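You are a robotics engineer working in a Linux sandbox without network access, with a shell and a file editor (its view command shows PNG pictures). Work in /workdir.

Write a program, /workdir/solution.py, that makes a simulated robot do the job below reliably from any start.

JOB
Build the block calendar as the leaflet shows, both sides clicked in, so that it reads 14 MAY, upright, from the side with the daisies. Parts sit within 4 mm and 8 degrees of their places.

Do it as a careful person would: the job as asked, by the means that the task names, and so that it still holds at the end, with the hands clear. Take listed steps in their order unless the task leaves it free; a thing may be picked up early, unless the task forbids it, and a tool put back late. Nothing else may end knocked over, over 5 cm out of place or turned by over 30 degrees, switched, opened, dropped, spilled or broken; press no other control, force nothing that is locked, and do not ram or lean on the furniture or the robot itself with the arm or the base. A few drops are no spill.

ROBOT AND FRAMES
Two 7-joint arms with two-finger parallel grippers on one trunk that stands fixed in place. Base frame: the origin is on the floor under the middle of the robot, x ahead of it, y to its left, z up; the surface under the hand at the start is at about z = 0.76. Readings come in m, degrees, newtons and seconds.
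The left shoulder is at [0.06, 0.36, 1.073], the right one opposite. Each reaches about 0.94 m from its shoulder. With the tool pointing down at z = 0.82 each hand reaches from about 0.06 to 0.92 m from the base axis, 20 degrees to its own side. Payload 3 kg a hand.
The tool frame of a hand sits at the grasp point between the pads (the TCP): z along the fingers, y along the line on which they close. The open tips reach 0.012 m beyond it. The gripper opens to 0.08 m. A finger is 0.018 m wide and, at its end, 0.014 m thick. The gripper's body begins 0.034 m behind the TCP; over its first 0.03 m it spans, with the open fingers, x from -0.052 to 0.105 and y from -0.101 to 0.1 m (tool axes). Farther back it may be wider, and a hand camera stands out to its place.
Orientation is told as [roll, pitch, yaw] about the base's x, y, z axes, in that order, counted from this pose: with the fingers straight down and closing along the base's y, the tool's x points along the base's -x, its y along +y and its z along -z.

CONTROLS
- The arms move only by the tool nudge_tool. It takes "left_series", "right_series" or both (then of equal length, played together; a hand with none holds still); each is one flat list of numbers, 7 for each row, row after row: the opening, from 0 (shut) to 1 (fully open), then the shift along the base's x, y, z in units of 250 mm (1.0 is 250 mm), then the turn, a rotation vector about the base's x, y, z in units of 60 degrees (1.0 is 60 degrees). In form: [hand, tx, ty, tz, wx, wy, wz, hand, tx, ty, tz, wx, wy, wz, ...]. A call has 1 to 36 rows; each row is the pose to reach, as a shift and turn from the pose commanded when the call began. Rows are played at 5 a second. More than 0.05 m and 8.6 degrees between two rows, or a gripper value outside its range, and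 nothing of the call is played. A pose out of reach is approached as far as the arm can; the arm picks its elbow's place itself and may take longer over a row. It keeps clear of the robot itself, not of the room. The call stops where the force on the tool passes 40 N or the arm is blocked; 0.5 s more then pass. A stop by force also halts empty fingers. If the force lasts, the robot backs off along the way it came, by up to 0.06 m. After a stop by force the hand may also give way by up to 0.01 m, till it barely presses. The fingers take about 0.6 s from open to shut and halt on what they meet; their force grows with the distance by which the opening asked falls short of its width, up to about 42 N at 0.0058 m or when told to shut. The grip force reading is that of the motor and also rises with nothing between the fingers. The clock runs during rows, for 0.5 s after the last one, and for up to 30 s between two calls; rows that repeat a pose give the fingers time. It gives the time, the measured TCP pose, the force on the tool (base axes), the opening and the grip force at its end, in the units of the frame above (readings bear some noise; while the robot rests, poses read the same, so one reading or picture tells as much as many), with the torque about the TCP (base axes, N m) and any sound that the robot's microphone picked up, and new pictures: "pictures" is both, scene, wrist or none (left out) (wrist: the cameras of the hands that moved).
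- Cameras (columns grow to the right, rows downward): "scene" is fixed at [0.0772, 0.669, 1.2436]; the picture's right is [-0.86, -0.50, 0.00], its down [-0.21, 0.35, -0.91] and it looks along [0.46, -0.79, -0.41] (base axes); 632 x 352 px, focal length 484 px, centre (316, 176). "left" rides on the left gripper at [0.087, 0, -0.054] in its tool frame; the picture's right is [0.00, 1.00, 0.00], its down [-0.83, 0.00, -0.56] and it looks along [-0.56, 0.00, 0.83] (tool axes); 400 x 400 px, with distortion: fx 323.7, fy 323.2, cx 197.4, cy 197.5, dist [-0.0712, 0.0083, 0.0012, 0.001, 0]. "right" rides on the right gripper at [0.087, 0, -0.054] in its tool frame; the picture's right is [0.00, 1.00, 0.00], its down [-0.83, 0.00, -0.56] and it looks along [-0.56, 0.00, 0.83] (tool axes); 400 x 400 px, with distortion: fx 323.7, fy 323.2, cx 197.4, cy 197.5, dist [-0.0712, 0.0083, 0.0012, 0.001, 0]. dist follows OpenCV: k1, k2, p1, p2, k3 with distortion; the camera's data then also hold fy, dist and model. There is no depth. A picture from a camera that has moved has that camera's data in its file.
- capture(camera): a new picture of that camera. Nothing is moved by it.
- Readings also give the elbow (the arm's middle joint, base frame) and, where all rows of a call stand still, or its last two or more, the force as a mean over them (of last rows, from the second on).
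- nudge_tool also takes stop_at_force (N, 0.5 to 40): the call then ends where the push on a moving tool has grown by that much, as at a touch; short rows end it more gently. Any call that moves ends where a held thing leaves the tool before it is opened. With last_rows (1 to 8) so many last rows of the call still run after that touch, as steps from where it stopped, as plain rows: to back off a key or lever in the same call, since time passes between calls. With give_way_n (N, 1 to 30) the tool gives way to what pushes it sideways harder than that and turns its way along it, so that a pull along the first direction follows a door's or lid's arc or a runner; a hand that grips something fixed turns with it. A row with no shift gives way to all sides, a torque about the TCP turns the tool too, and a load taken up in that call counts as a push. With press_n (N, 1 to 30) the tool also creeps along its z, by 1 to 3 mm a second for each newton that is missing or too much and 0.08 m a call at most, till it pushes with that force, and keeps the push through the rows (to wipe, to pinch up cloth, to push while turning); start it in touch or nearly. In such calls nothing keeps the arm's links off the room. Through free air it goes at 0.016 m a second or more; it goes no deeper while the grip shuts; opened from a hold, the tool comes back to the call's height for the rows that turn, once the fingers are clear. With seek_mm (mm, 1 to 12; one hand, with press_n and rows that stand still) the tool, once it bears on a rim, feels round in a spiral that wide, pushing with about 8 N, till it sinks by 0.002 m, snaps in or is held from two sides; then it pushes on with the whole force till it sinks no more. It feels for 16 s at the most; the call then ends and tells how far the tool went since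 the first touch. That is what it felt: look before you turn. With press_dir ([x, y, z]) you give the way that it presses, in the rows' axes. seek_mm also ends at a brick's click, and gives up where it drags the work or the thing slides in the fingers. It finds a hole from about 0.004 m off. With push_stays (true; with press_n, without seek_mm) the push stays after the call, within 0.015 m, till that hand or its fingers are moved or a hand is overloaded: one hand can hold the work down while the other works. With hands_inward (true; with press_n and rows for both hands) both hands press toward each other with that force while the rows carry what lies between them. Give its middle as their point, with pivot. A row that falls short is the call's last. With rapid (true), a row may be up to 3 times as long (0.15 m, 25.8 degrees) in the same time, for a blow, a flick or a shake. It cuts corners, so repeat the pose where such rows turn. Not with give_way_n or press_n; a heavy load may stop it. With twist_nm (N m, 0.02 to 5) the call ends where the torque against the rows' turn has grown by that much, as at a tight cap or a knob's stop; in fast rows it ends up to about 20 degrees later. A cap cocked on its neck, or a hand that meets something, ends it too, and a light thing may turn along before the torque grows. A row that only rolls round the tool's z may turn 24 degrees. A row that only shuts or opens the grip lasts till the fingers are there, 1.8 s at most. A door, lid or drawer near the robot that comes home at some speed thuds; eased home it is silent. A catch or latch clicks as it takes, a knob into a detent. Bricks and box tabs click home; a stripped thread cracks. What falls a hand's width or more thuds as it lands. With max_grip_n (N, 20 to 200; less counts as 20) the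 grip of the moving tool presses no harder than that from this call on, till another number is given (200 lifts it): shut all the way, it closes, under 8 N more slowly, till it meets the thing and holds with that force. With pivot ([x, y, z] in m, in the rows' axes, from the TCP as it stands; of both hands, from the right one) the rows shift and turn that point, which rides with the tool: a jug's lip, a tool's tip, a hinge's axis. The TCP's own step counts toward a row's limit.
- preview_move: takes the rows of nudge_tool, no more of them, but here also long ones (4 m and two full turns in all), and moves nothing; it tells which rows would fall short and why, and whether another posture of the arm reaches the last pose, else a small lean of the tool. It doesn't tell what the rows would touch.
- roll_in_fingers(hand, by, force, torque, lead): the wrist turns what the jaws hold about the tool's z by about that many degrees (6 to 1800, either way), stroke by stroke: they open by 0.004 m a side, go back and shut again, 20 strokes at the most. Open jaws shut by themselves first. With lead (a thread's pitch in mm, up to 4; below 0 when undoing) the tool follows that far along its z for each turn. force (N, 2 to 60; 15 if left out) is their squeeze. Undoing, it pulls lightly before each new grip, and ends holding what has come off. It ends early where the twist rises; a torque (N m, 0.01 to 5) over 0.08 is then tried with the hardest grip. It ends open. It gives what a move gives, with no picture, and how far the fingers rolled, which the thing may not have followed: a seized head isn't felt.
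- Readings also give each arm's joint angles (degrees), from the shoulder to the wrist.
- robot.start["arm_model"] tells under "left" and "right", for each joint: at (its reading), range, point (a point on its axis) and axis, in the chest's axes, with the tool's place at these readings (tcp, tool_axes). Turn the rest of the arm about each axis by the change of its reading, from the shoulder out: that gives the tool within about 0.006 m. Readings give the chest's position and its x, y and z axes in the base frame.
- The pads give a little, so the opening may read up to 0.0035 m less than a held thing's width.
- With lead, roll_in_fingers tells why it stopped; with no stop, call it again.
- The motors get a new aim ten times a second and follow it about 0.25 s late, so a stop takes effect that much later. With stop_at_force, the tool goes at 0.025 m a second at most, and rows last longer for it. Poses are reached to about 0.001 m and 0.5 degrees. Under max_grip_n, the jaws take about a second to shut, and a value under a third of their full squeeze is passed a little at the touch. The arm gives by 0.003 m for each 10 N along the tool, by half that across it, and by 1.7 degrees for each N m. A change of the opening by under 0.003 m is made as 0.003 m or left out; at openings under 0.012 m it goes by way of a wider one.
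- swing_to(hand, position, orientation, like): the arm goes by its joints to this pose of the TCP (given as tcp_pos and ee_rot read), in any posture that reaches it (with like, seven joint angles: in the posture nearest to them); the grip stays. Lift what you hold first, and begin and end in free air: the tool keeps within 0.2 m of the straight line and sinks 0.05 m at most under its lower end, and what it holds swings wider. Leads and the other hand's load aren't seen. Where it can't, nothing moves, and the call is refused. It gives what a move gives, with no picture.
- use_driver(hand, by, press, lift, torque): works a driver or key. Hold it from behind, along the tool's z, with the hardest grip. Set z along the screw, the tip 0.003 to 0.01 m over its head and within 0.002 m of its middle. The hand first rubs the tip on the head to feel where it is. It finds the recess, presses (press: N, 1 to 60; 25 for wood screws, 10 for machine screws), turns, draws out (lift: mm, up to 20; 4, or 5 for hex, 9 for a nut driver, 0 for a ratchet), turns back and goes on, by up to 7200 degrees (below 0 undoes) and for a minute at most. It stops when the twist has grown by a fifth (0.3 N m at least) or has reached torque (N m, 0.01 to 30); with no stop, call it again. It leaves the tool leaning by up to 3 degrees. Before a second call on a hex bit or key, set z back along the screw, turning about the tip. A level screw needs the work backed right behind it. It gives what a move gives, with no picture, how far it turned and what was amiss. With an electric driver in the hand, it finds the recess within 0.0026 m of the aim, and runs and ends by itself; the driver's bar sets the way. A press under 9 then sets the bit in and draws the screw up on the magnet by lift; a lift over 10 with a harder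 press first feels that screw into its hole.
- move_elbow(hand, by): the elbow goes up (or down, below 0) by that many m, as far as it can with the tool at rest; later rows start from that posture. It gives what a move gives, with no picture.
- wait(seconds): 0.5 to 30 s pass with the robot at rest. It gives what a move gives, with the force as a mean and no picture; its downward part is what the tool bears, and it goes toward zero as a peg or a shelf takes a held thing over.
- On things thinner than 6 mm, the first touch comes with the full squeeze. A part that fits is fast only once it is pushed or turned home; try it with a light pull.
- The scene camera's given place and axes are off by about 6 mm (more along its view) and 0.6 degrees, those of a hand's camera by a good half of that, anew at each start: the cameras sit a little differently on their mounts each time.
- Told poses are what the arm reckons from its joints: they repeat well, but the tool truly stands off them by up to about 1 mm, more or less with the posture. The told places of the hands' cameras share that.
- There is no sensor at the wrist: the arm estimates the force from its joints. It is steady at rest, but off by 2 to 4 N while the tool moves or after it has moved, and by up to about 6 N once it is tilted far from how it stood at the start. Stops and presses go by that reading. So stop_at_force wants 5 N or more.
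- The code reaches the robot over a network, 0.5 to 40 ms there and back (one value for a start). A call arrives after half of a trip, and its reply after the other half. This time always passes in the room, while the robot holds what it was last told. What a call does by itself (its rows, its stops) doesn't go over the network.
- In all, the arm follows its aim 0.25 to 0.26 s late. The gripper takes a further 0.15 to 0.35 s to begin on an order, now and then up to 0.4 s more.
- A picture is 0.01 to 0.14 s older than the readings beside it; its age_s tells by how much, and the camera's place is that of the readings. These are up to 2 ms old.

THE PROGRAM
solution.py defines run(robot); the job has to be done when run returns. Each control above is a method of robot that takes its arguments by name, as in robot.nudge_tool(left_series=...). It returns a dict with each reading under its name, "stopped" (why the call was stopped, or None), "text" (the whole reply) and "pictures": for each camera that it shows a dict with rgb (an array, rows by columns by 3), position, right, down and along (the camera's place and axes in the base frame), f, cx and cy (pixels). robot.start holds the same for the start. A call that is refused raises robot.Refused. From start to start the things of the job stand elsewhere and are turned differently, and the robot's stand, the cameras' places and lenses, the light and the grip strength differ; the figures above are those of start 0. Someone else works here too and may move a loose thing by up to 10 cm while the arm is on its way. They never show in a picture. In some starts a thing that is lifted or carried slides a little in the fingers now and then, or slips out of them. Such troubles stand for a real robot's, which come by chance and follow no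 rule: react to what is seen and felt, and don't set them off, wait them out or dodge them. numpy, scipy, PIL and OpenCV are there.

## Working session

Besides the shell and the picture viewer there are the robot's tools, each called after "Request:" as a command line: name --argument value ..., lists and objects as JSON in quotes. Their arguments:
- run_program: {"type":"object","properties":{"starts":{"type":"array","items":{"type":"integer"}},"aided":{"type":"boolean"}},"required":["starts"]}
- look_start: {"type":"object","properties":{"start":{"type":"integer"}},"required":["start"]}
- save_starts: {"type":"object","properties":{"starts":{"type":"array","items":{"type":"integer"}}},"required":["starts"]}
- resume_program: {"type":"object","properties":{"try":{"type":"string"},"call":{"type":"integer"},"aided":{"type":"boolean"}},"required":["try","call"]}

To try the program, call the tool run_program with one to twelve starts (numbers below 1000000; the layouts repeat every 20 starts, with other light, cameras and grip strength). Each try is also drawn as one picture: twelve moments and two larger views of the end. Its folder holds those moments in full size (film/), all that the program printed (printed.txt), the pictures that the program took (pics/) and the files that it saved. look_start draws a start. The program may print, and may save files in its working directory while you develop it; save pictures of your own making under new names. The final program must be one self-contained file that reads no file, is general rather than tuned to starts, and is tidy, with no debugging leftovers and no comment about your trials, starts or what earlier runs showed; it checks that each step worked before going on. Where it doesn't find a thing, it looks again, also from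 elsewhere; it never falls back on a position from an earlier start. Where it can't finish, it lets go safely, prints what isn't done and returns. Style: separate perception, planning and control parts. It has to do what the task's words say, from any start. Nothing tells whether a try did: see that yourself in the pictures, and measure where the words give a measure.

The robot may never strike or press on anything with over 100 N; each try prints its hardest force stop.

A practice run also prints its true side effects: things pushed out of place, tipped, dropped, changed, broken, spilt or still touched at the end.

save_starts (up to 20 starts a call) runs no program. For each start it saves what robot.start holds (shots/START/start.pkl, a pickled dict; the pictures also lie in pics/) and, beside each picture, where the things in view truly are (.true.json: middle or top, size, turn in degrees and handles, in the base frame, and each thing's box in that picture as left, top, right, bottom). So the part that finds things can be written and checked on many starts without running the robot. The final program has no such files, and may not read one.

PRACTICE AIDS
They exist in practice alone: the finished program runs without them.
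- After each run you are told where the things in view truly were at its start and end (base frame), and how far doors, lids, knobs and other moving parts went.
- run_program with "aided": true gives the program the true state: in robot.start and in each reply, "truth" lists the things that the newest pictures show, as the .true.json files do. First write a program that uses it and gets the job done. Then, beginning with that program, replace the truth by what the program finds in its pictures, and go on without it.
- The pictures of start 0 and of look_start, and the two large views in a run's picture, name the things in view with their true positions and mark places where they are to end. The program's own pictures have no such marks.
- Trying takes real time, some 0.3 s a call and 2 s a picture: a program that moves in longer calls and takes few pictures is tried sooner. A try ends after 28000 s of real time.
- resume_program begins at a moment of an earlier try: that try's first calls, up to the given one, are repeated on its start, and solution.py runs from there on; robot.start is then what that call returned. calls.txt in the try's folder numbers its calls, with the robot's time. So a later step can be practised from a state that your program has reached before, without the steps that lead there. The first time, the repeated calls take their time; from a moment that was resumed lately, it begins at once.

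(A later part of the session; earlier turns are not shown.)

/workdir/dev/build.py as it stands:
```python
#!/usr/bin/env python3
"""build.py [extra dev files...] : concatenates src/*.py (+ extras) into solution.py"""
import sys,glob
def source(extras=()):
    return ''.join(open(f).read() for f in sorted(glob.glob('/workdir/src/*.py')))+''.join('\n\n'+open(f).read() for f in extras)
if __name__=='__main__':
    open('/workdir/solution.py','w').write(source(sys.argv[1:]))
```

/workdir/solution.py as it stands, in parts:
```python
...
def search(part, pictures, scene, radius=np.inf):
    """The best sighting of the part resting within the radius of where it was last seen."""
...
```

View /workdir/runs/059_start261/film.png

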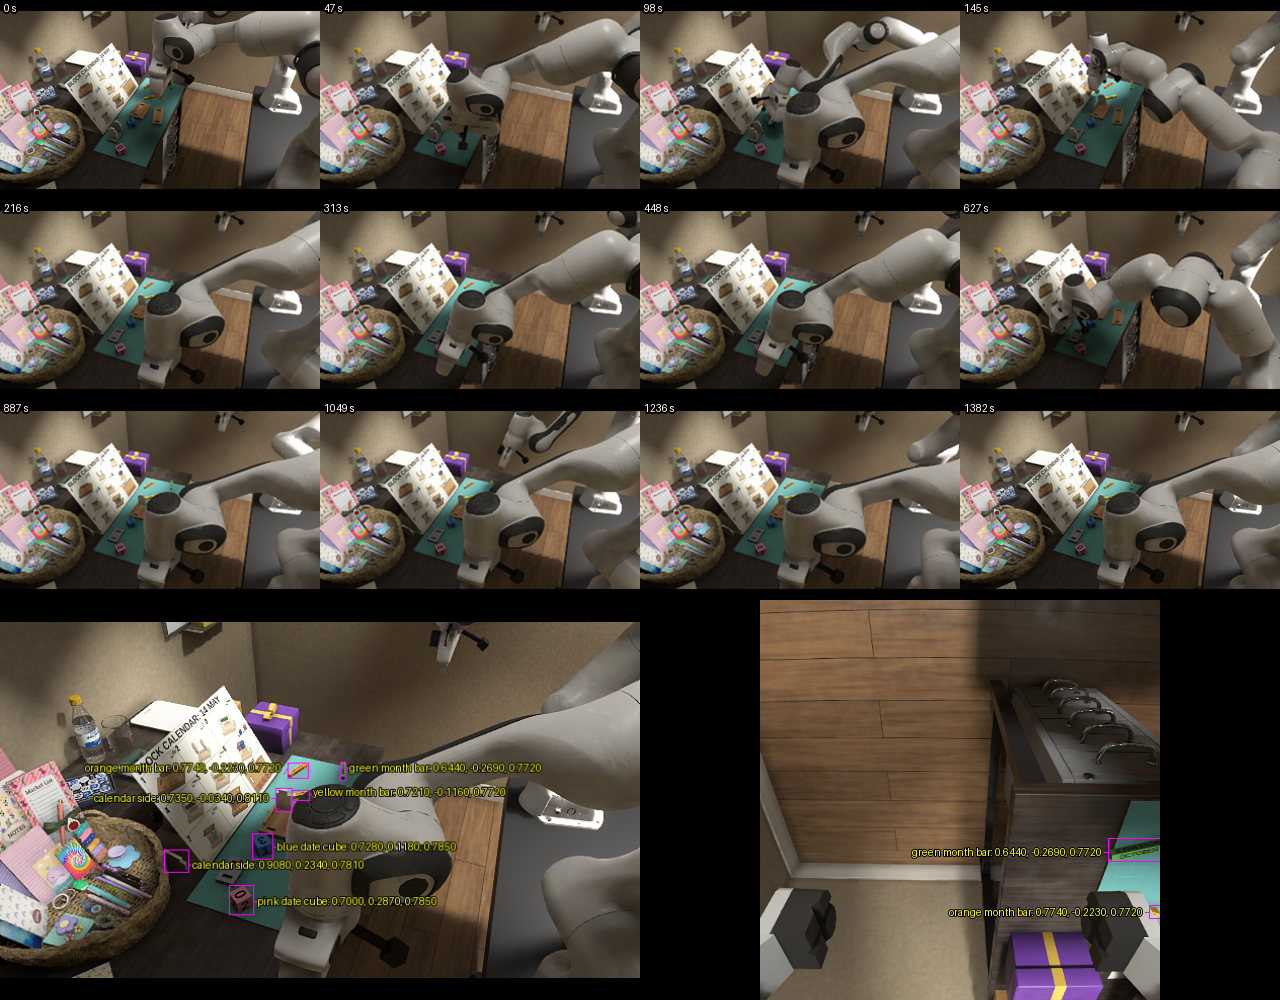

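```bash
cd /workdir && cat > dev/slips.py <<'E'
import pickle,glob,re,os,numpy as np
np.set_printoptions(precision=0,suppress=True)
from scipy.spatial.transform import Rotation
seen=set()
for run in sorted(glob.glob('/workdir/runs/0[3-9]*')):
    if not os.path.exists(run+'/trace.txt') or 'CHAOS_P' in open(run+'/solution.py').read(): continue
    tr=open(run+'/trace.txt').read().split('\n')
    ev=[(i,int(re.match(r'\[(\d+)',l)[1]),re.search(r'the (\w+ ?\w*) slipped',l)[1]) for i,l in enumerate(tr) if 'slipped out' in l]
    if not ev: continue
    f=open(run+'/log.pkl','rb'); pickle.load(f); calls={}
    try:
        while True:
            name,n,k,rep=pickle.load(f)
            if isinstance(rep,dict): calls[n]=(name,k,rep)
    except Exception: pass
    for i,n,part in ev:
        t=[l for l in tr[:i] if 'TRANSFER' in l][-1]; h='left' if ' left w' in t else 'right'
        m=re.findall(r'\[([^\]]*)\]',t); grip=np.array(m[2].split(),float); off=np.array(m[1].split(),float)
        k=[c for c in range(n,n-4,-1) if c in calls and 'left the tool' in str(calls[c][2].get('stopped'))] or [n]
        rep=calls[k[0]][2]; at=np.array(rep[h+'_tcp_pos'])
        nxt=[l for l in tr[i:] if 'TRANSFER '+part in l]
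        end=np.array(re.findall(r'\[([^\]]*)\]',nxt[0])[2].split(),float) if nxt else np.full(3,np.nan)
        print(run[14:],n,part,'moved since grip',(at-grip)*1000,'yaw %.0f'%rep[h+'_ee_rot'][2],'-> ends',((end-at)*1000)[:2],'z %.3f'%end[2])
E
python3 dev/slips.py
```

```text
031_start23 72 left side moved since grip [ 0.  0. 36.] yaw 180 -> ends [15. -1.] z 0.781
038_start43 238 pink cube moved since grip [ 30.  79. 131.] yaw -16 -> ends [ 51. -64.] z 0.795
038_start44 55 right side moved since grip [ 0.  1. 40.] yaw -0 -> ends [ 1. 46.] z 0.823
038_start44 83 right side moved since grip [ -30. -262.   67.] yaw -177 -> ends [-86.  20.] z 0.794
038_start44 371 roof moved since grip [ -1.  -1. 126.] yaw 90 -> ends [  8. -25.] z 0.781
038_start50 265 roof moved since grip [ 43.  66. 136.] yaw 99 -> ends [-13. -19.] z 0.780
039_start57 220 blue cube moved since grip [  79. -177.  131.] yaw -43 -> ends [-8. 96.] z 0.795
039_start57 256 blue cube moved since grip [ 15. -32. 146.] yaw 138 -> ends [ 15. 141.] z 0.795
039_start57 273 blue cube moved since grip [ -3. -37.  66.] yaw -37 -> ends [-5. 45.] z 0.795
040_start45 249 roof moved since grip [ 0.  0. 41.] yaw -88 -> ends [  1. -10.] z 0.781
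040_start63 212 pink cube moved since grip [-2. -0. 40.] yaw -48 -> ends [-15.   0.] z 0.795
040_start79 98 green bar moved since grip [ 1.  1. 34.] yaw 66 -> ends [ 2. -0.] z 0.781
041_start62 79 left side moved since grip [-17. -99.  42.] yaw 0 -> ends [34.  6.] z 0.789
041_start67 134 orange bar moved since grip [  0.  -0. 124.] yaw 3 -> ends [-2.  5.] z 0.784
041_start78 281 roof moved since grip [ -1.  -1. 127.] yaw -28 -> ends [-7.  4.] z 0.780
044_start80 357 blue cube moved since grip [ 0. -0. 38.] yaw 52 -> ends [5. 5.] z 0.798
044_start81 245 blue cube moved since grip [  1.  -1. 132.] yaw 49 -> ends [nan nan] z nan
044_start85 234 blue cube moved since grip [ 0.  1. 37.] yaw -15 -> ends [ 4. -1.] z 0.802
044_start88 119 left side moved since grip [ 1. -0. 39.] yaw 0 -> ends [-8. -1.] z 0.834
044_start89 257 blue cube moved since grip [-0. -1. 40.] yaw 6 -> ends [-2. 20.] z 0.794
044_start89 272 blue cube moved since grip [-134. -428.   40.] yaw 30 -> ends [15. -9.] z 0.794
046_start90 36 left side moved since grip [ -31. -177.   42.] yaw -1 -> ends [-71.  27.] z 0.780
048_start120 131 left side moved since grip [ 1.  0. 40.] yaw -0 -> ends [nan nan] z nan
048_start121 86 left side moved since grip [-1.  0. 39.] yaw 0 -> ends [ -2. -34.] z 0.820
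048_start122 123 green bar moved since grip [  2.  -6. 105.] yaw 91 -> ends [-2. 15.] z 0.783
048_start122 212 yellow bar moved since grip [-0.  0. 40.] yaw -65 -> ends [  20. -210.] z 0.775
048_start122 293 blue cube moved since grip [-0. -2. 39.] yaw -105 -> ends [ -8. 107.] z 0.789
048_start123 64 right side moved since grip [-0.  0. 40.] yaw -0 -> ends [nan nan] z nan
048_start124 86 left side moved since grip [-0.  1. 40.] yaw 0 -> ends [-1. 91.] z 0.781
048_start124 331 blue cube moved since grip [-1.  0. 41.] yaw -42 -> ends [ 74. 209.] z 0.791
048_start125 246 blue cube moved since grip [ 0. -0. 41.] yaw -15 -> ends [ -6. 225.] z 0.790
048_start125 272 blue cube moved since grip [  34. -328.  138.] yaw -77 -> ends [-21. 199.] z 0.794
048_start126 281 roof moved since grip [ 0. -0. 40.] yaw 66 -> ends [  28. -386.] z 0.778
048_start127 82 left side moved since grip [ 1. -1. 39.] yaw -0 -> ends [nan nan] z nan
048_start128 263 pink cube moved since grip [-1.  0. 41.] yaw -41 -> ends [nan nan] z nan
048_start129 105 green bar moved since grip [ 1.  0. 40.] yaw 30 -> ends [nan nan] z nan
050_start140 271 blue cube moved since grip [  -1. -203.  135.] yaw -32 -> ends [-67. -18.] z 0.802
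050_start144 57 right side moved since grip [ -28. -208.   67.] yaw 0 -> ends [-81.  31.] z 0.808
050_start144 209 yellow bar moved since grip [ 18. -22.  55.] yaw 1 -> ends [-2.  8.] z 0.781
050_start145 59 right side moved since grip [-1. -1. 40.] yaw 0 -> ends [1. 1.] z 0.822
050_start145 231 pink cube moved since grip [  5. -20. 132.] yaw -16 -> ends [-5. 34.] z 0.801
050_start147 221 pink cube moved since grip [ 26. -34. 132.] yaw -10 -> ends [-3. -6.] z 0.796
050_start148 82 right side moved since grip [ 3. -0. 40.] yaw -1 -> ends [60. -1.] z 0.817
050_start148 256 yellow bar moved since grip [ 12.  77. 130.] yaw 118 -> ends [ -5. -24.] z 0.780
058_start253 130 orange bar moved since grip [ 17.  -1. 103.] yaw -13 -> ends [7. 1.] z 0.781
059_start261 79 left side moved since grip [ 1. -4. 68.] yaw 1 -> ends [nan nan] z nan
059_start263 276 roof moved since grip [ 19.  -0. 137.] yaw 90 -> ends [-4.  7.] z 0.781
059_start265 82 left side moved since grip [ -18. -114.   67.] yaw 0 -> ends [-59.  33.] z 0.797
059_start265 279 pink cube moved since grip [  36. -108.  131.] yaw -40 -> ends [ 7. 33.] z 0.802
059_start266 223 pink cube moved since grip [ 56.  -2. 123.] yaw -89 -> ends [-3. -1.] z 0.802
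```

```bash
cd /workdir && ls && wc -l src/*.py && python3 dev/build.py && python3 dev/unused.py; awk 'length>100' solution.py | head
```

```text
dev
pics
runs
shots
solution.py
src
start0
    23 src/00_head.py
   223 src/10_geom.py
   297 src/15_parts.py
   397 src/20_percept.py
    60 src/22_mount.py
    72 src/23_marks.py
   235 src/24_find.py
   124 src/30_plan_arm.py
    81 src/32_plan_route.py
   476 src/34_plan_grasp.py
   177 src/40_control.py
   286 src/50_cell.py
   354 src/60_job.py
  2805 total
unused def run
UNDEFINED look_at CLOSE_UP
```

```bash
cd /workdir && cat src/32_plan_route.py
```

```text
def plan_route(kinematics, start, goal, body, obstacles, margin):
    """Waypoints that take the body (boxes in the tool's frame) clear of everything, or None."""
    ends = np.array([start, goal])
    tight = np.minimum(body.clearance(ends, obstacles), margin) - 1.5 * MM
    leeway = min(0.0, kinematics.room(ends).min()) - 4
    for height, retreat in route_options(ends[:, 2, 3].max()):
        bends = [] if height is None else [
            shifted(end, (-retreat, 0, height - end[2, 3])) for end in ends]
        waypoints = [start] + [bend for bend, end in zip(bends, ends)
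                               if distance_and_angle(bend, end)[0] > 2 * MM] + [goal]
        frames = kinematics.along(waypoints)
        away = np.linalg.norm(frames[:, None, :3, 3] - ends[:, :3, 3], axis=2)
        wanted = np.minimum((tight + 0.15 * away).min(1), margin)
        if (kinematics.room(frames).min() > leeway
                and (body.clearance(frames, obstacles) >= wanted).all()):
            return waypoints
    return None


def route_options(height):
    """Straight on first; then ever higher, also drawn back toward the robot."""
    yield None, 0.0
    for rise in (0.0, 0.025, 0.05, 0.08, 0.12, 0.17, 0.23):
        for retreat in (0.0, 0.04, 0.1):
            if retreat < rise + 0.01:
                yield height + rise, retreat


def viewpoints(hand, target, distances, obstacles, leans=(-15, 0, 15, 30), sways=(0,)):
    """All tool poses in reach and clear from which the hand's camera looks at the point.

    The point is seen above the picture's middle; with a load, well above it or beside it.
    """
    spots = [(0, -0.35, 1), (0.42, -0.05, 1), (-0.42, -0.05, 1)] if hand.load else [(0, -0.1, 1)]
    frames = []
    for yaw, lean, sway in itertools.product(range(0, 360, 15), leans, sways):
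        frame = tool_pose((0, 0, 0), yaw, lean, sway)
        aimed_at = apply(frame @ hand.camera_on_tool, np.multiply.outer(distances, spots))
        frames += [shifted(frame, target - point) for point in aimed_at.reshape(-1, 3)]
    frames = np.array(frames)
    frames = frames[hand.kinematics.room(frames) > 4]
    return frames[hand.body().clearance(frames, obstacles) > 22 * MM]


def unseen_share(hand, frame, points, blockers):
    """How many of the points would be hidden or out of the picture with the tool at that pose."""
    camera = frame @ hand.camera_on_tool
    if hand.load:
        carried = hand.load.part.shape.blocks.moved(frame @ hand.load.pose)
        blockers = Boxes.union([blockers, carried])
    x, y, z = apply(inverse(camera), points).T
    return np.mean(blockers.hide(points, camera[:3, 3]) | (np.maximum(abs(x), abs(y)) > 0.58 * z))


def aims_at(hand, target, distance):
    """Tells whether the hand's camera has the point well in its picture, within that distance."""
    x, y, z = apply(inverse(hand.aim @ hand.camera_on_tool), target)
    return 0.6 * distance < z < 1.1 * distance and abs(x) < 0.3 * z and abs(y + 0.1 * z) < 0.3 * z


def effort(hand, frames):
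    """About how many seconds the hand takes to each of the poses."""
    yaws = hand.kinematics.wrist_yaw(frames) - hand.kinematics.wrist_yaw(hand.aim)
    return (np.linalg.norm(frames[:, :3, 3] - hand.aim[:3, 3], axis=1) / 0.15
            + np.abs(np.degrees(yaws)) / 35)


def calibration_views(hand, target, obstacles, count=7):
    """Views of the point that differ as much as they can, in the order of the wrist's turn."""
    frames = viewpoints(hand, target, (0.16, 0.2), obstacles, (-15, 0, 25), (-20, 0, 20))
    if len(frames) < count:
        return []
    rotations = frames[:, :3, :3].reshape(-1, 9)
    chosen = [int(np.argmin(effort(hand, frames)))]
    while len(chosen) < count:
        apart = np.linalg.norm(rotations[:, None] - rotations[chosen], axis=2).min(1)
        chosen.append(int(np.argmax(apart)))
    views = frames[chosen][np.argsort(hand.kinematics.wrist_yaw(frames[chosen]))]
    return views if np.diff(effort(hand, views[[0, -1]])) > 0 else views[::-1]
```

```bash
cd /workdir && cat src/50_cell.py src/60_job.py
```

```text
class Cell:
    """Both hands and the scene: gets a hand somewhere safely and keeps the scene up to date."""

    CLOSE_UP = (0.15, 0.19)

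    def __init__(self, robot):
        self.hands = [Hand(robot, "left"), Hand(robot, "right")]
        self.first_pictures = [hand.picture(robot.start["pictures"][hand.name])
                               for hand in self.hands]
        self.scene = None
        self.active = self.hands[0]
        self.calendar_strayed = False

    def other(self, hand):
        return self.hands[1 - self.hands.index(hand)]

    def obstacles(self, hand):
        return self.scene.obstacles([hand.load.part] if hand.load else [])

    def route(self, hand, goal):
        other = self.other(hand)
        obstacles = Boxes.union([self.obstacles(hand), other.body().moved(other.aim)])
        for margin in (15 * MM, 7 * MM, 2 * MM):
            waypoints = plan_route(hand.kinematics, hand.aim, goal, hand.body(), obstacles, margin)
            if waypoints is not None:
                return waypoints
        raise Setback(f"the {hand.name} hand has no clear way")

    def park(self, hand):
        home = tool_pose((0.42, 0.52 * hand.side, 1.05), 0)
        if distance_and_angle(hand.aim, home)[0] > 0.02:
            hand.travel(self.route(hand, home))

    def move(self, hand, goal):
        self.park(self.other(hand))
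        self.active = hand
        if hand.wound_up and not hand.load:
            self.park(hand)
            hand.unwind()
        hand.travel(self.route(hand, goal))

    def look_at(self, points, distances=CLOSE_UP, hands=None, earlier=(), without=(),
                facing=None):
        """A picture that shows as much of the points as it can, unlike the earlier pictures."""
        scene, target, options = self.scene, np.mean(points, axis=0), []
        loaded = [hand for hand in self.hands if hand.load]
        blockers = view_blockers(scene, [*without, *(hand.load.part for hand in loaded)])
        for hand in hands or loaded or self.hands:
            frames = viewpoints(hand, target, distances, self.obstacles(hand))
            if (hand is self.active and not earlier and not hand.load
                    and aims_at(hand, target, max(distances))):
                frames = np.concatenate([frames, hand.aim[None]])
            cameras = frames @ hand.camera_on_tool
            unseen = np.array([unseen_share(hand, frame, points, blockers) for frame in frames])
            costs = effort(hand, frames) + 25 * unseen
            if hand is not self.active:
                costs += 30 if earlier else 4
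            if facing is not None:
                costs += 60 * (cameras[:, :3, 2] @ facing)
            for picture in earlier:
                costs += 40 * np.maximum(cameras[:, :3, 2] @ picture.camera[:3, 2] - 0.75, 0)
            options += zip(costs, itertools.repeat(hand), frames)
        for _, hand, frame in sorted(options, key=lambda option: option[0])[:8]:
            try:
                if distance_and_angle(frame, hand.aim) > (1 * MM, 0):
                    self.move(hand, frame)
                return hand.look()
            except Setback:
                if hand.reply["stopped"]:
                    raise
        raise Setback("no hand gets a view")

    def look_at_front(self, angle):
        """A picture that shows the calendar's date and month, from that far round to a side."""
        plinth = self.scene.poses[PLINTH]
        faces = np.array([(x, -13, z) for x in (-34, 0, 34) for z in (3, 20, 44)]) * MM
        return self.look_at(apply(plinth, faces), facing=turn(EZ, angle) @ -plinth[:3, 1])

    def find_board(self):
        pictures = list(self.first_pictures)
        for ahead in (0.58, 0.7, 0.47):
            for hand in self.hands:
                hand.travel([hand.aim, tool_pose((ahead, 0.2 * hand.side, 1.14), 0, 18)])
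                pictures.append(hand.look())
            board = find_board(pictures)
            if board is not None:
                self.scene = Scene(board)
                return
        raise Setback("the work board isn't in sight")

    def scan(self, hand, shift=0, stations=(0.21, 0.04)):
        """Pictures from above on the hand's side, that far out from the board's middle."""
        spots = [(-hand.side * station, shift, 0) for station in stations]
        return [self.look_at(apply(self.scene.board, [spot]), (0.3, 0.34), [hand])
                for spot in spots]

    def calibrate(self, hand, floor_doubt):
        """Finds the plinth and, from views all round it, how the hand's camera sits."""
        scene = self.scene
        for shift in (0, -0.05, 0.05):
            overview = self.scan(hand, shift)
            sighting = search_plinth(hand.mount, overview, scene)
            if sighting.merit < SEEN:
                overview += self.scan(self.other(hand), shift)
                sighting = search_plinth(hand.mount, overview, scene)
            if sighting.merit < SEEN:
                continue
            scene.poses[PLINTH] = sighting.pose
            pictures = []
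            for view in calibration_views(hand, sighting.pose[:3, 3], scene.obstacles()):
                self.move(hand, view)
                pictures.append(hand.look())
            plinth = hand.mount.calibrate(pictures, scene, floor_doubt)
            if plinth is not None:
                scene.poses[PLINTH] = plinth
                floor = plinth[2, 3] - BASE.depth(np.eye(3))
                scene.move_board(shifted(scene.board, (floor - scene.floor) * EZ))
                return overview
        raise Setback("the plinth isn't seen well enough")

    def survey(self):
        """Finds the board, sets up both cameras and notes where the parts lie."""
        self.find_board()
        scene = self.scene
        for side, seat in zip((RIGHT_SIDE, LEFT_SIDE), RACK_SEATS):
            scene.poses[side] = scene.rack @ seat
            scene.read.add(side)
        pictures = self.calibrate(self.hands[0], 1 * MM) + self.calibrate(self.hands[1], 0.2 * MM)
        board = fit_edges(BOARD, scene.board, pictures, spread((4, 4, 0.1), (0.01, 0.01, 0.5)),
                          view_blockers(scene, []))
        scene.move_board(pose((*board.pose[:2, 3], scene.floor), levelled(board.pose[:3, :3])))
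        seen = self.observe(pictures)
        for part in STEPS:
            if part.shape is not SIDE and not (part in seen and seen[part].merit > PLAIN):
                with contextlib.suppress(Setback):
                    self.locate(part)

    def observe(self, pictures, wanted=None):
        """Brings the scene up to date with the pictures. Returns the sightings by part."""
        scene, seen = self.scene, {}
        held = {hand.load.part: hand.tool @ hand.load.pose for hand in self.hands if hand.load}
        scene.poses.update(held)
        calendar = track_calendar(scene.poses[PLINTH], pictures, scene)
        if calendar.support > 0.62 and calendar.firmness > 0.45 and calendar.length > 25:
            scene.move_plinth(calendar.pose)
            seen[PLINTH] = calendar
            self.calendar_strayed = False
        elif (calendar.support < SEEN or calendar.firmness < 0.35) and calendar.length > 40:
            self.calendar_strayed = True
        for part in reversed(STEPS):
            if part in held or (part is not wanted and (part in scene.built or part.shape is SIDE)):
                continue
            sighting = self._follow(part, pictures, part is wanted)
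            if sighting.merit > SEEN:
                seen[part] = sighting
        return seen

    def _follow(self, part, pictures, wanted):
        """Looks for the part where it was, and elsewhere in the pictures if it isn't there."""
        scene, known = self.scene, part in self.scene.poses
        sought, nearby = wanted and part not in scene.built, known and not wanted
        sighting = track(part, scene.poses[part], pictures, scene) if known else Sighting(None)
        if sighting.merit < (SHARP if sought else SEEN):
            found = search(part, pictures, scene, 0.13 if nearby else np.inf)
            if found.merit > (CLEAR if nearby else SEEN) and found.rank > sighting.rank + 0.1:
                level = track(part, found.pose, pictures, scene)
                sighting = level if level.rank > found.rank - 0.05 else found
        if sought and sighting.merit < CLEAR:
            patch = find_patch(part, pictures, scene)
            gone = sighting.pose is None or (sighting.in_view > 0.7 and sighting.colour < 0.25)
            if patch is None and gone:
                scene.forget(part)
            elif patch is not None and (gone or not explains(sighting, part, patch, pictures)):
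                scene.note(part, patch)
                return Sighting(None)
        if sighting.merit > SEEN and (not nearby or sighting.in_view > 0.8):
            scene.note(part, sighting.pose)
        return sighting

    def hunt(self, part):
        """Looks for a lost part: first where it was, then all over, on ever fainter leads."""
        scene, lead = self.scene, Sighting(None)
        looks = [(functools.partial(self.scan, hand, shift, (0.04, 0.21, 0.42)), enough)
                 for shift in (0, 0.07, -0.07)
                 for hand, enough in ((self.active, SEEN), (self.other(self.active), FAINT))]
        if part in scene.last_seen:
            below = [(*scene.last_seen[part][:2, 3], scene.floor)]
            looks.insert(0, (lambda: [self.look_at(below, (0.24, 0.3))], 0.4))
        for look, enough in looks:
            with contextlib.suppress(Setback):
                pictures = look()
                if part not in self.observe(pictures, part):
                    lead = best_of([lead, search(part, pictures, scene)])
            if part not in scene.poses and lead.merit > enough:
                scene.note(part, lead.pose)
            if part in scene.poses:
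                scene.leads[part] = scene.poses[part][:3, 3]
                return
        scene.false_leads[part].clear()
        raise Setback(f"the {part.name} isn't in sight")

    def locate(self, part, views=1):
        """Looks at the part from close by until its pose, and what it reads, are sure."""
        scene, pictures, facing = self.scene, [], None
        for _ in range(9):
            if part not in scene.poses:
                self.hunt(part)
                pictures, facing = [], None
            try:
                pictures.append(self.look_at(apply(scene.poses[part], part.shape.corners),
                                             earlier=pictures, without=[part], facing=facing))
                if not self._sure_of(part, pictures) or len(pictures) < views:
                    facing = None
                elif self.reads(part, pictures) or facing is not None:
                    scene.leads.pop(part, None)
                    scene.false_leads[part].clear()
                    return
                elif part.shape is SIDE:
                    broad = scene.poses[part][:3, 0]
                    facing = -broad * np.sign(broad @ pictures[-1].camera[:3, 2])
            except Setback:
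                scene.forget(part)
        raise Setback(f"the {part.name} isn't seen well enough")

    def _sure_of(self, part, pictures):
        """One picture will do for a part that plainly lies level; else it takes two or three."""
        scene, before = self.scene, self.scene.poses[part]
        sighting = self.observe(pictures[-1:], part).get(part)
        if part not in scene.poses:
            return False
        plain = sighting and sighting.merit > PLAIN and scene.is_settled(part, sighting.pose)
        if distance_and_angle(before, scene.poses[part])[0] > (0.02 if plain else 0.06):
            pictures.clear()
            return False
        if plain or len(pictures) < 2:
            return plain
        sighting = search_tumbled(part, scene.poses[part], pictures[-3:], scene)
        if sighting.merit > SEEN:
            scene.note(part, sighting.pose)
        elif len(pictures) > 2:
            scene.forget(part)
        return sighting.merit > SEEN

    def reads(self, part, pictures):
        """Sets the part's pose by its marks or tabs. Tells whether it is known which is which."""
        scene, before, known = self.scene, self.scene.poses[part], part in self.scene.read
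        if part.marks:
            frame, lead = read_marks(part, before, pictures, view_blockers(scene, [part]))
        elif part.shape is SIDE and not known:
            frame, lead = read_ends(part, before, pictures[-3:], scene)
        else:
            return True
        surprise = known and distance_and_angle(frame, before)[1] > 10
        if lead > READ[part.shape] * (2 if surprise else 1):
            scene.poses[part] = frame
            scene.read.add(part)
        elif lead > READ[part.shape]:
            scene.read.discard(part)
        return part in scene.read

    def locate_gift_box(self):
        """Looks behind the board's right corner, so that the hands may come closer there."""
        scene, pictures = self.scene, []
        corner = apply(scene.board, [(BOARD_SIZE[0] / 2 + 0.04, BOARD_SIZE[1] / 2 + 0.06, 0.04)])
        for _ in range(2):
            pictures.append(self.look_at(corner, (0.26, 0.32), earlier=pictures))
        sighting = search_gift_box(pictures, scene)
        if sighting.merit > 0.4:
            scene.gift_box = sighting.pose

    def locate_calendar(self):
        """Looks at the calendar, and for it if it has been moved."""
        scene, pictures, before = self.scene, [], self.scene.poses[PLINTH]
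        for distances in ((0.2, 0.3), (0.2, 0.3), (0.3, 0.38), (0.2, 0.3), (0.2, 0.3)):
            pictures.append(self.look_at(apply(scene.poses[PLINTH], BASE.corners), distances,
                                         earlier=pictures, without=[PLINTH] + scene.built))
            if PLINTH in self.observe(pictures[-1:]):
                return
            sighting = search_calendar(pictures[-1], scene)
            if sighting.merit > 0.35 and sighting.length > 25:
                scene.move_plinth(sighting.pose)
                pictures = []
        scene.move_plinth(before)
        raise Setback("the calendar isn't seen well enough")


# ======================================================================================
# Job
# ======================================================================================

class Builder:
    """Does the leaflet's steps in order, and takes up again whatever didn't come off."""

    ROUNDS = 60
    SETBACKS = 12

    def __init__(self, robot):
        self.cell = Cell(robot)
        self.clicked = set()
        self.corner_seen = False
        self.loosenings = []
        self.mishaps = collections.defaultdict(list)
        self.setbacks = collections.Counter()

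    @property
    def scene(self):
        return self.cell.scene

    def missing(self):
        return [part for part in STEPS if self.scene is None or part not in self.scene.built]

    def build(self):
        self.cell.survey()
        for _ in range(self.ROUNDS):
            part = next(iter(self.missing()), None)
            try:
                self.free_hands()
                if part is not None:
                    self.advance(part)
                elif self.inspect():
                    return
            except Setback as setback:
                print(f"Trying again: {setback}.")
                self.setbacks[part] += 1
                if self.setbacks[part] > self.SETBACKS:
                    raise
        raise Setback("it takes too many goes")

    def sits(self, part, distance=2.5 * MM, angle=4.0):
        twist = self.scene.misplacement(part)
        return (np.linalg.norm(twist[:3]) < distance
                and np.degrees(np.linalg.norm(twist[3:])) < angle)

    def advance(self, part):
        """Looks at the part and does the one thing that brings it nearer to its place."""
        cell, scene = self.cell, self.scene
        cell.locate(part)
        if cell.calendar_strayed:
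            cell.locate_calendar()
            cell.locate(part)
        if self.sits(part) and (part.shape is not SIDE or part in self.clicked):
            scene.built.append(part)
            print(f"The {part.name} is in its place.")
        elif part in self.clicked:
            shift = (scene.poses[part] - scene.place(part))[:3, 3] * (1, 1, 0)
            scene.move_plinth(shifted(scene.poses[PLINTH], shift))
            cell.calendar_strayed = True
            raise Setback(f"the plinth has shifted with the {part.name}")
        elif (plan := plan_push(part, scene, cell.hands)) is not None:
            self.push(part, plan)
        elif (other := in_the_way(part, scene, cell.hands)) is not None:
            cell.locate(other)
            self.transfer(other, self.planner(other).aside())
        else:
            self.transfer(part, self.planner(part).onward())

    def planner(self, part):
        return TransferPlanner(part, self.scene, self.cell.hands, self.mishaps[part])

    def transfer(self, part, options):
        if not options:
            self.make_room(part)
            return
        hand, grasp, width, target, final = options[0]
        attempt = (hand, self.scene.poses[part] @ grasp)
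        try:
            self.grip(hand, part, grasp, width)
            if not (final and part.shape is SIDE and self.sits(part, 5 * MM, 6.0)
                    and self.click(hand, hand.tool)):
                self.carry(hand, target, final)
            self.let_go(hand)
        except Setback:
            self.mishaps[part].append(attempt)
            raise

    def make_room(self, part):
        """Sees to a part that no hand can take on its way.

        The other side will do as well for the first slot. The hands may have more room than is
        assumed. Failing that, the part is slid free, or at least looked at from another side.
        """
        cell, scene = self.cell, self.scene
        if part is RIGHT_SIDE and LEFT_SIDE in scene.poses and self.planner(LEFT_SIDE).onward():
            scene.poses[part], scene.poses[LEFT_SIDE] = scene.poses[LEFT_SIDE], scene.poses[part]
            return
        if not self.corner_seen:
            self.corner_seen = True
            cell.locate_gift_box()
            return
        self.mishaps[part].clear()
        plan = plan_loosening(part, scene, cell.hands, self.loosenings)
        if plan is None:
            self.corner_seen = scene.gift_box is not None
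            cell.locate(part, views=2)
            raise Setback(f"there is no way to move the {part.name}")
        self.loosenings.append(plan)
        self.push(part, plan)
        raise Setback(f"the {part.name} had to be slid free")

    def grip(self, hand, part, grasp, width):
        cell, scene = self.cell, self.scene
        planned = scene.poses[part]
        cell.move(hand, way_in(planned @ grasp)[0])
        picture = hand.look()
        if part not in cell.observe([picture], part):
            raise Setback(f"the {part.name} isn't where it was")
        cell.reads(part, [picture])
        distance, angle = distance_and_angle(planned, scene.poses[part])
        if distance > 8 * MM or angle > 8:
            raise Setback(f"the {part.name} isn't where it was")
        tool = scene.poses[part] @ grasp
        gap = widest_gap(tool, width, scene.obstacles([part]))
        if gap is None:
            raise Setback(f"there is no room for the fingers at the {part.name}")

        hand.set_gap(gap)
        if hand.feel(*way_in(tool)[1:]):
            hand.back_off()
            raise Setback(f"the hand touched something above the {part.name}")
        hand.set_gap(width - SQUEEZE if width > 3 * SQUEEZE else 0)
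        if not -3.5 * MM < hand.gap - width < 1.5 * MM:
            hand.set_gap(max(gap, hand.gap + SLACK))
            hand.back_off()
            raise Setback(f"the fingers didn't close on the {part.name}")
        hand.load = Load(part, inverse(grasp), width)
        hand.clicked = False

    def measure_load(self, hand):
        """Sees how the part sits in the fingers. Returns the parts that the picture shows."""
        cell, scene, part = self.cell, self.scene, hand.load.part
        hand.check_hold()
        picture = hand.look()
        sighting = track_load(part, picture.tool @ hand.load.pose, picture, scene)
        if sighting.support < SEEN:
            return set()
        hand.load = hand.load._replace(pose=inverse(picture.tool) @ sighting.pose)
        return {part, *cell.observe([picture])}

    def carry(self, hand, target, final):
        """Lifts the gripped part and brings it down at the target."""
        cell, scene, part = self.cell, self.scene, hand.load.part
        hand.glide(way_up(hand, scene))
        hand.check_hold()
        looked = False
        for _ in range(5):
            lift = lift_over(part, target, scene.things([part])) * EZ
            cell.move(hand, shifted(target @ inverse(hand.load.pose), lift))
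            seen = self.measure_load(hand)
            if part not in seen:
                raise Setback(f"the {part.name} doesn't sit in the fingers as it should")
            if final and PLINTH not in seen and (cell.calendar_strayed or not looked):
                cell.locate_calendar()
                looked, target = True, least_turned(scene.set_downs(part), target)
                continue
            if final:
                target = least_turned(scene.set_downs(part), target)
            tool = target @ inverse(hand.load.pose)
            if not fits(hand, tool, hand.load.width + SLACK, scene.obstacles([part])):
                raise Setback(f"the hand has no room to set the {part.name} down")
            if distance_and_angle(hand.aim, shifted(tool, lift)) > (6 * MM, 0):
                continue
            if self.lower(hand, tool, lift, final):
                return
            hand.rise(lift[2])
            looked = False
        raise Setback(f"the {part.name} doesn't go down into its place")

    def lower(self, hand, tool, lift, final):
        """Brings the held part down. Tells whether it arrived."""
        part, rightward = hand.load.part, self.scene.poses[PLINTH][:3, 0]
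        way = way_down(part, tool @ hand.load.pose, lift[2], self.scene, final)
        hand.feel(*(shifted(tool, x * rightward + z * EZ) for x, z in way), stride=3.5 * MM)
        hand.check_hold()
        if part.shape is SIDE or (part is ROOF and final):
            self.find_slot(hand, tool)
        if hand.height_over(tool) > 5 * MM:
            return False
        # A side that is held by its edges or from aside would slide in the fingers under a press.
        backed = hand.load.width < 10 * MM and lean_of(tool) < 25
        if final and part.shape is SIDE and (backed or hand.clicked):
            return self.click(hand, tool)
        return True

    @staticmethod
    def find_slot(hand, tool):
        """Feels about for the way in, for as long as a tab stands on the rim of its slot."""
        def on_rim():
            return 5 * MM < hand.height_over(tool) < 15 * MM

        along_pads = unit(np.cross(EZ, tool[:3, 1]))
        steps = np.array([1.2 * along_pads, np.cross(along_pads, EZ)]) * MM
        tries = [(0, 0), (1, 0), (-1, 0), (0, 1), (0, -1), (2, 0), (-2, 0),
                 (1, 1), (-1, 1), (-1, -1), (1, -1), (0, 2), (0, -2)]
        for shift in tries @ steps if hand.load.part.shape is SIDE else ():
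            if shift.any() and on_rim():
                goal, raised = shifted(tool, shift), shifted(hand.aim, 2 * MM * EZ)
                hand.glide(raised, shifted(goal, (raised - goal)[2, 3] * EZ))
                hand.feel(goal, stride=2 * MM)
            if on_rim():
                hand.press(12)
        if on_rim():
            hand.seek()

    def click(self, hand, tool):
        """Presses the held side home in its slot. Tells whether it was heard to click.

        One that is all the way down and still doesn't click is taken to be upside down.
        """
        part = hand.load.part
        for force in (27, 36):
            if hand.height_over(tool) > -12 * MM and not hand.clicked:
                hand.press(force)
        if hand.clicked:
            self.clicked.add(part)
        elif abs(hand.height_over(tool)) < 3.5 * MM:
            self.let_go(hand)
            self.scene.drop(part, self.scene.poses[part] @ OTHER_END_UP)
            raise Setback(f"the {part.name} doesn't click in")
        return hand.clicked

    def let_go(self, hand):
        part, scene = hand.load.part, self.scene
        scene.poses[part] = scene.settled(part, hand.tool @ hand.load.pose)
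        gap = widest_gap(hand.aim, hand.load.width, scene.obstacles([part]))
        hand.set_gap(gap or hand.load.width + SLACK)
        hand.load = None
        hand.back_off()
        hand.set_gap(WIDEST_GAP)

    def push(self, part, plan):
        """Makes one stroke with the fingers against the part."""
        cell, scene, hand = self.cell, self.scene, plan.hand
        cell.move(hand, way_in(plan.start)[0])
        if self.contradicts(hand.look(), part):
            raise Setback(f"the {part.name} isn't where it was")
        hand.set_gap(plan.gap)
        touched = hand.feel(*way_in(plan.start)[1:])
        if not touched:
            hand.feel(plan.end, force=10, stride=3 * MM)
            hand.glide(shifted(hand.aim, 2 * MM * unit((plan.start - plan.end)[:3, 3])))
            scene.poses[part] = plan.result
        hand.back_off()
        hand.set_gap(WIDEST_GAP)
        if touched:
            raise Setback(f"the hand touched something beside the {part.name}")

    def contradicts(self, picture, part):
        """Tells whether the picture shows the calendar or the part other than they were seen."""
        cell, scene = self.cell, self.scene
        before = {thing: scene.poses[thing] for thing in (PLINTH, part)}
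        cell.observe([picture], part)
        return cell.calendar_strayed or any(
            thing not in scene.poses or distance_and_angle(frame, scene.poses[thing])[0] > 3 * MM
            for thing, frame in before.items())

    def inspect(self):
        """Looks the finished calendar over from the daisies. What is amiss is to be done again."""
        cell, scene = self.cell, self.scene
        pictures, amiss = [], []
        for angle in (0, 35, -35):
            pictures.append(cell.look_at_front(angle))
            if PLINTH not in cell.observe(pictures[-1:]):
                cell.locate_calendar()
                pictures = []
                continue
            amiss = [part for part in ON_SHOW if self.looks_wrong(part, pictures)]
            if not amiss:
                return True
        if amiss:
            scene.built = STEPS[:STEPS.index(amiss[0])]
            scene.read.difference_update(amiss)
        raise Setback("the calendar doesn't look as the leaflet shows")

    def looks_wrong(self, part, pictures):
        """Tells whether the pictures show that the part is gone, is off its place or misreads."""
        scene = self.scene
        sighting = track(part, scene.poses[part], pictures, scene)
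        if sighting.in_view > 0.2 and sighting.colour < 0.3:
            return True
        if sighting.merit > SEEN:
            scene.poses[part] = sighting.pose
        blockers = view_blockers(scene, [part])
        evidence = sum(mark_evidence(part.shape, scene.poses[part], mark, picture, blockers)
                       for mark in part.marks[:1] for picture in pictures)
        return evidence < 0 or not self.sits(part, 3.5 * MM, 6.0)

    def free_hands(self):
        """Sets down what a hand still holds, or notes that it is gone."""
        for hand in self.cell.hands:
            if hand.load and not hand.lost_load:
                self.put_down(hand)
            if hand.load:
                self.scene.drop(hand.load.part, hand.tool @ hand.load.pose)
                hand.load = None
            if hand.opening < WIDEST_GAP:
                hand.set_gap(WIDEST_GAP)

    def put_down(self, hand):
        """Sets the held part down on the board, or by feel right below if there is no way."""
        scene, part = self.scene, hand.load.part
        scene.poses[part] = hand.aim @ hand.load.pose
        for target in plan_put_down(hand, scene):
            try:
                self.cell.move(hand, shifted(target @ inverse(hand.load.pose), HOVER * EZ))
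            except Setback:
                hand.check_hold()
                continue
            self.measure_load(hand)
            tool = target @ inverse(hand.load.pose)
            if fits(hand, tool, hand.load.width + SLACK, scene.obstacles([part])):
                break
        else:
            tool = pose((*hand.aim[:2, 3], scene.floor + FINGER_REACH), hand.aim[:3, :3])
        hand.feel(tool)
        self.let_go(hand)

    def finish(self):
        """Leaves both hands empty and out of the way."""
        for _ in range(3 * (self.scene is not None)):
            try:
                self.free_hands()
                for hand in (self.cell.active, self.cell.other(self.cell.active)):
                    self.cell.park(hand)
                return
            except Setback as setback:
                print(f"Clearing the hands again: {setback}.")


def run(robot):
    builder = Builder(robot)
    try:
        builder.build()
        print("The calendar is built and reads 14 MAY.")
    except Setback as setback:
        print(f"Not finished, as {setback}. Not in place: "
              + ", ".join(part.name for part in builder.missing()) + ".")
    finally:
        builder.finish()
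```

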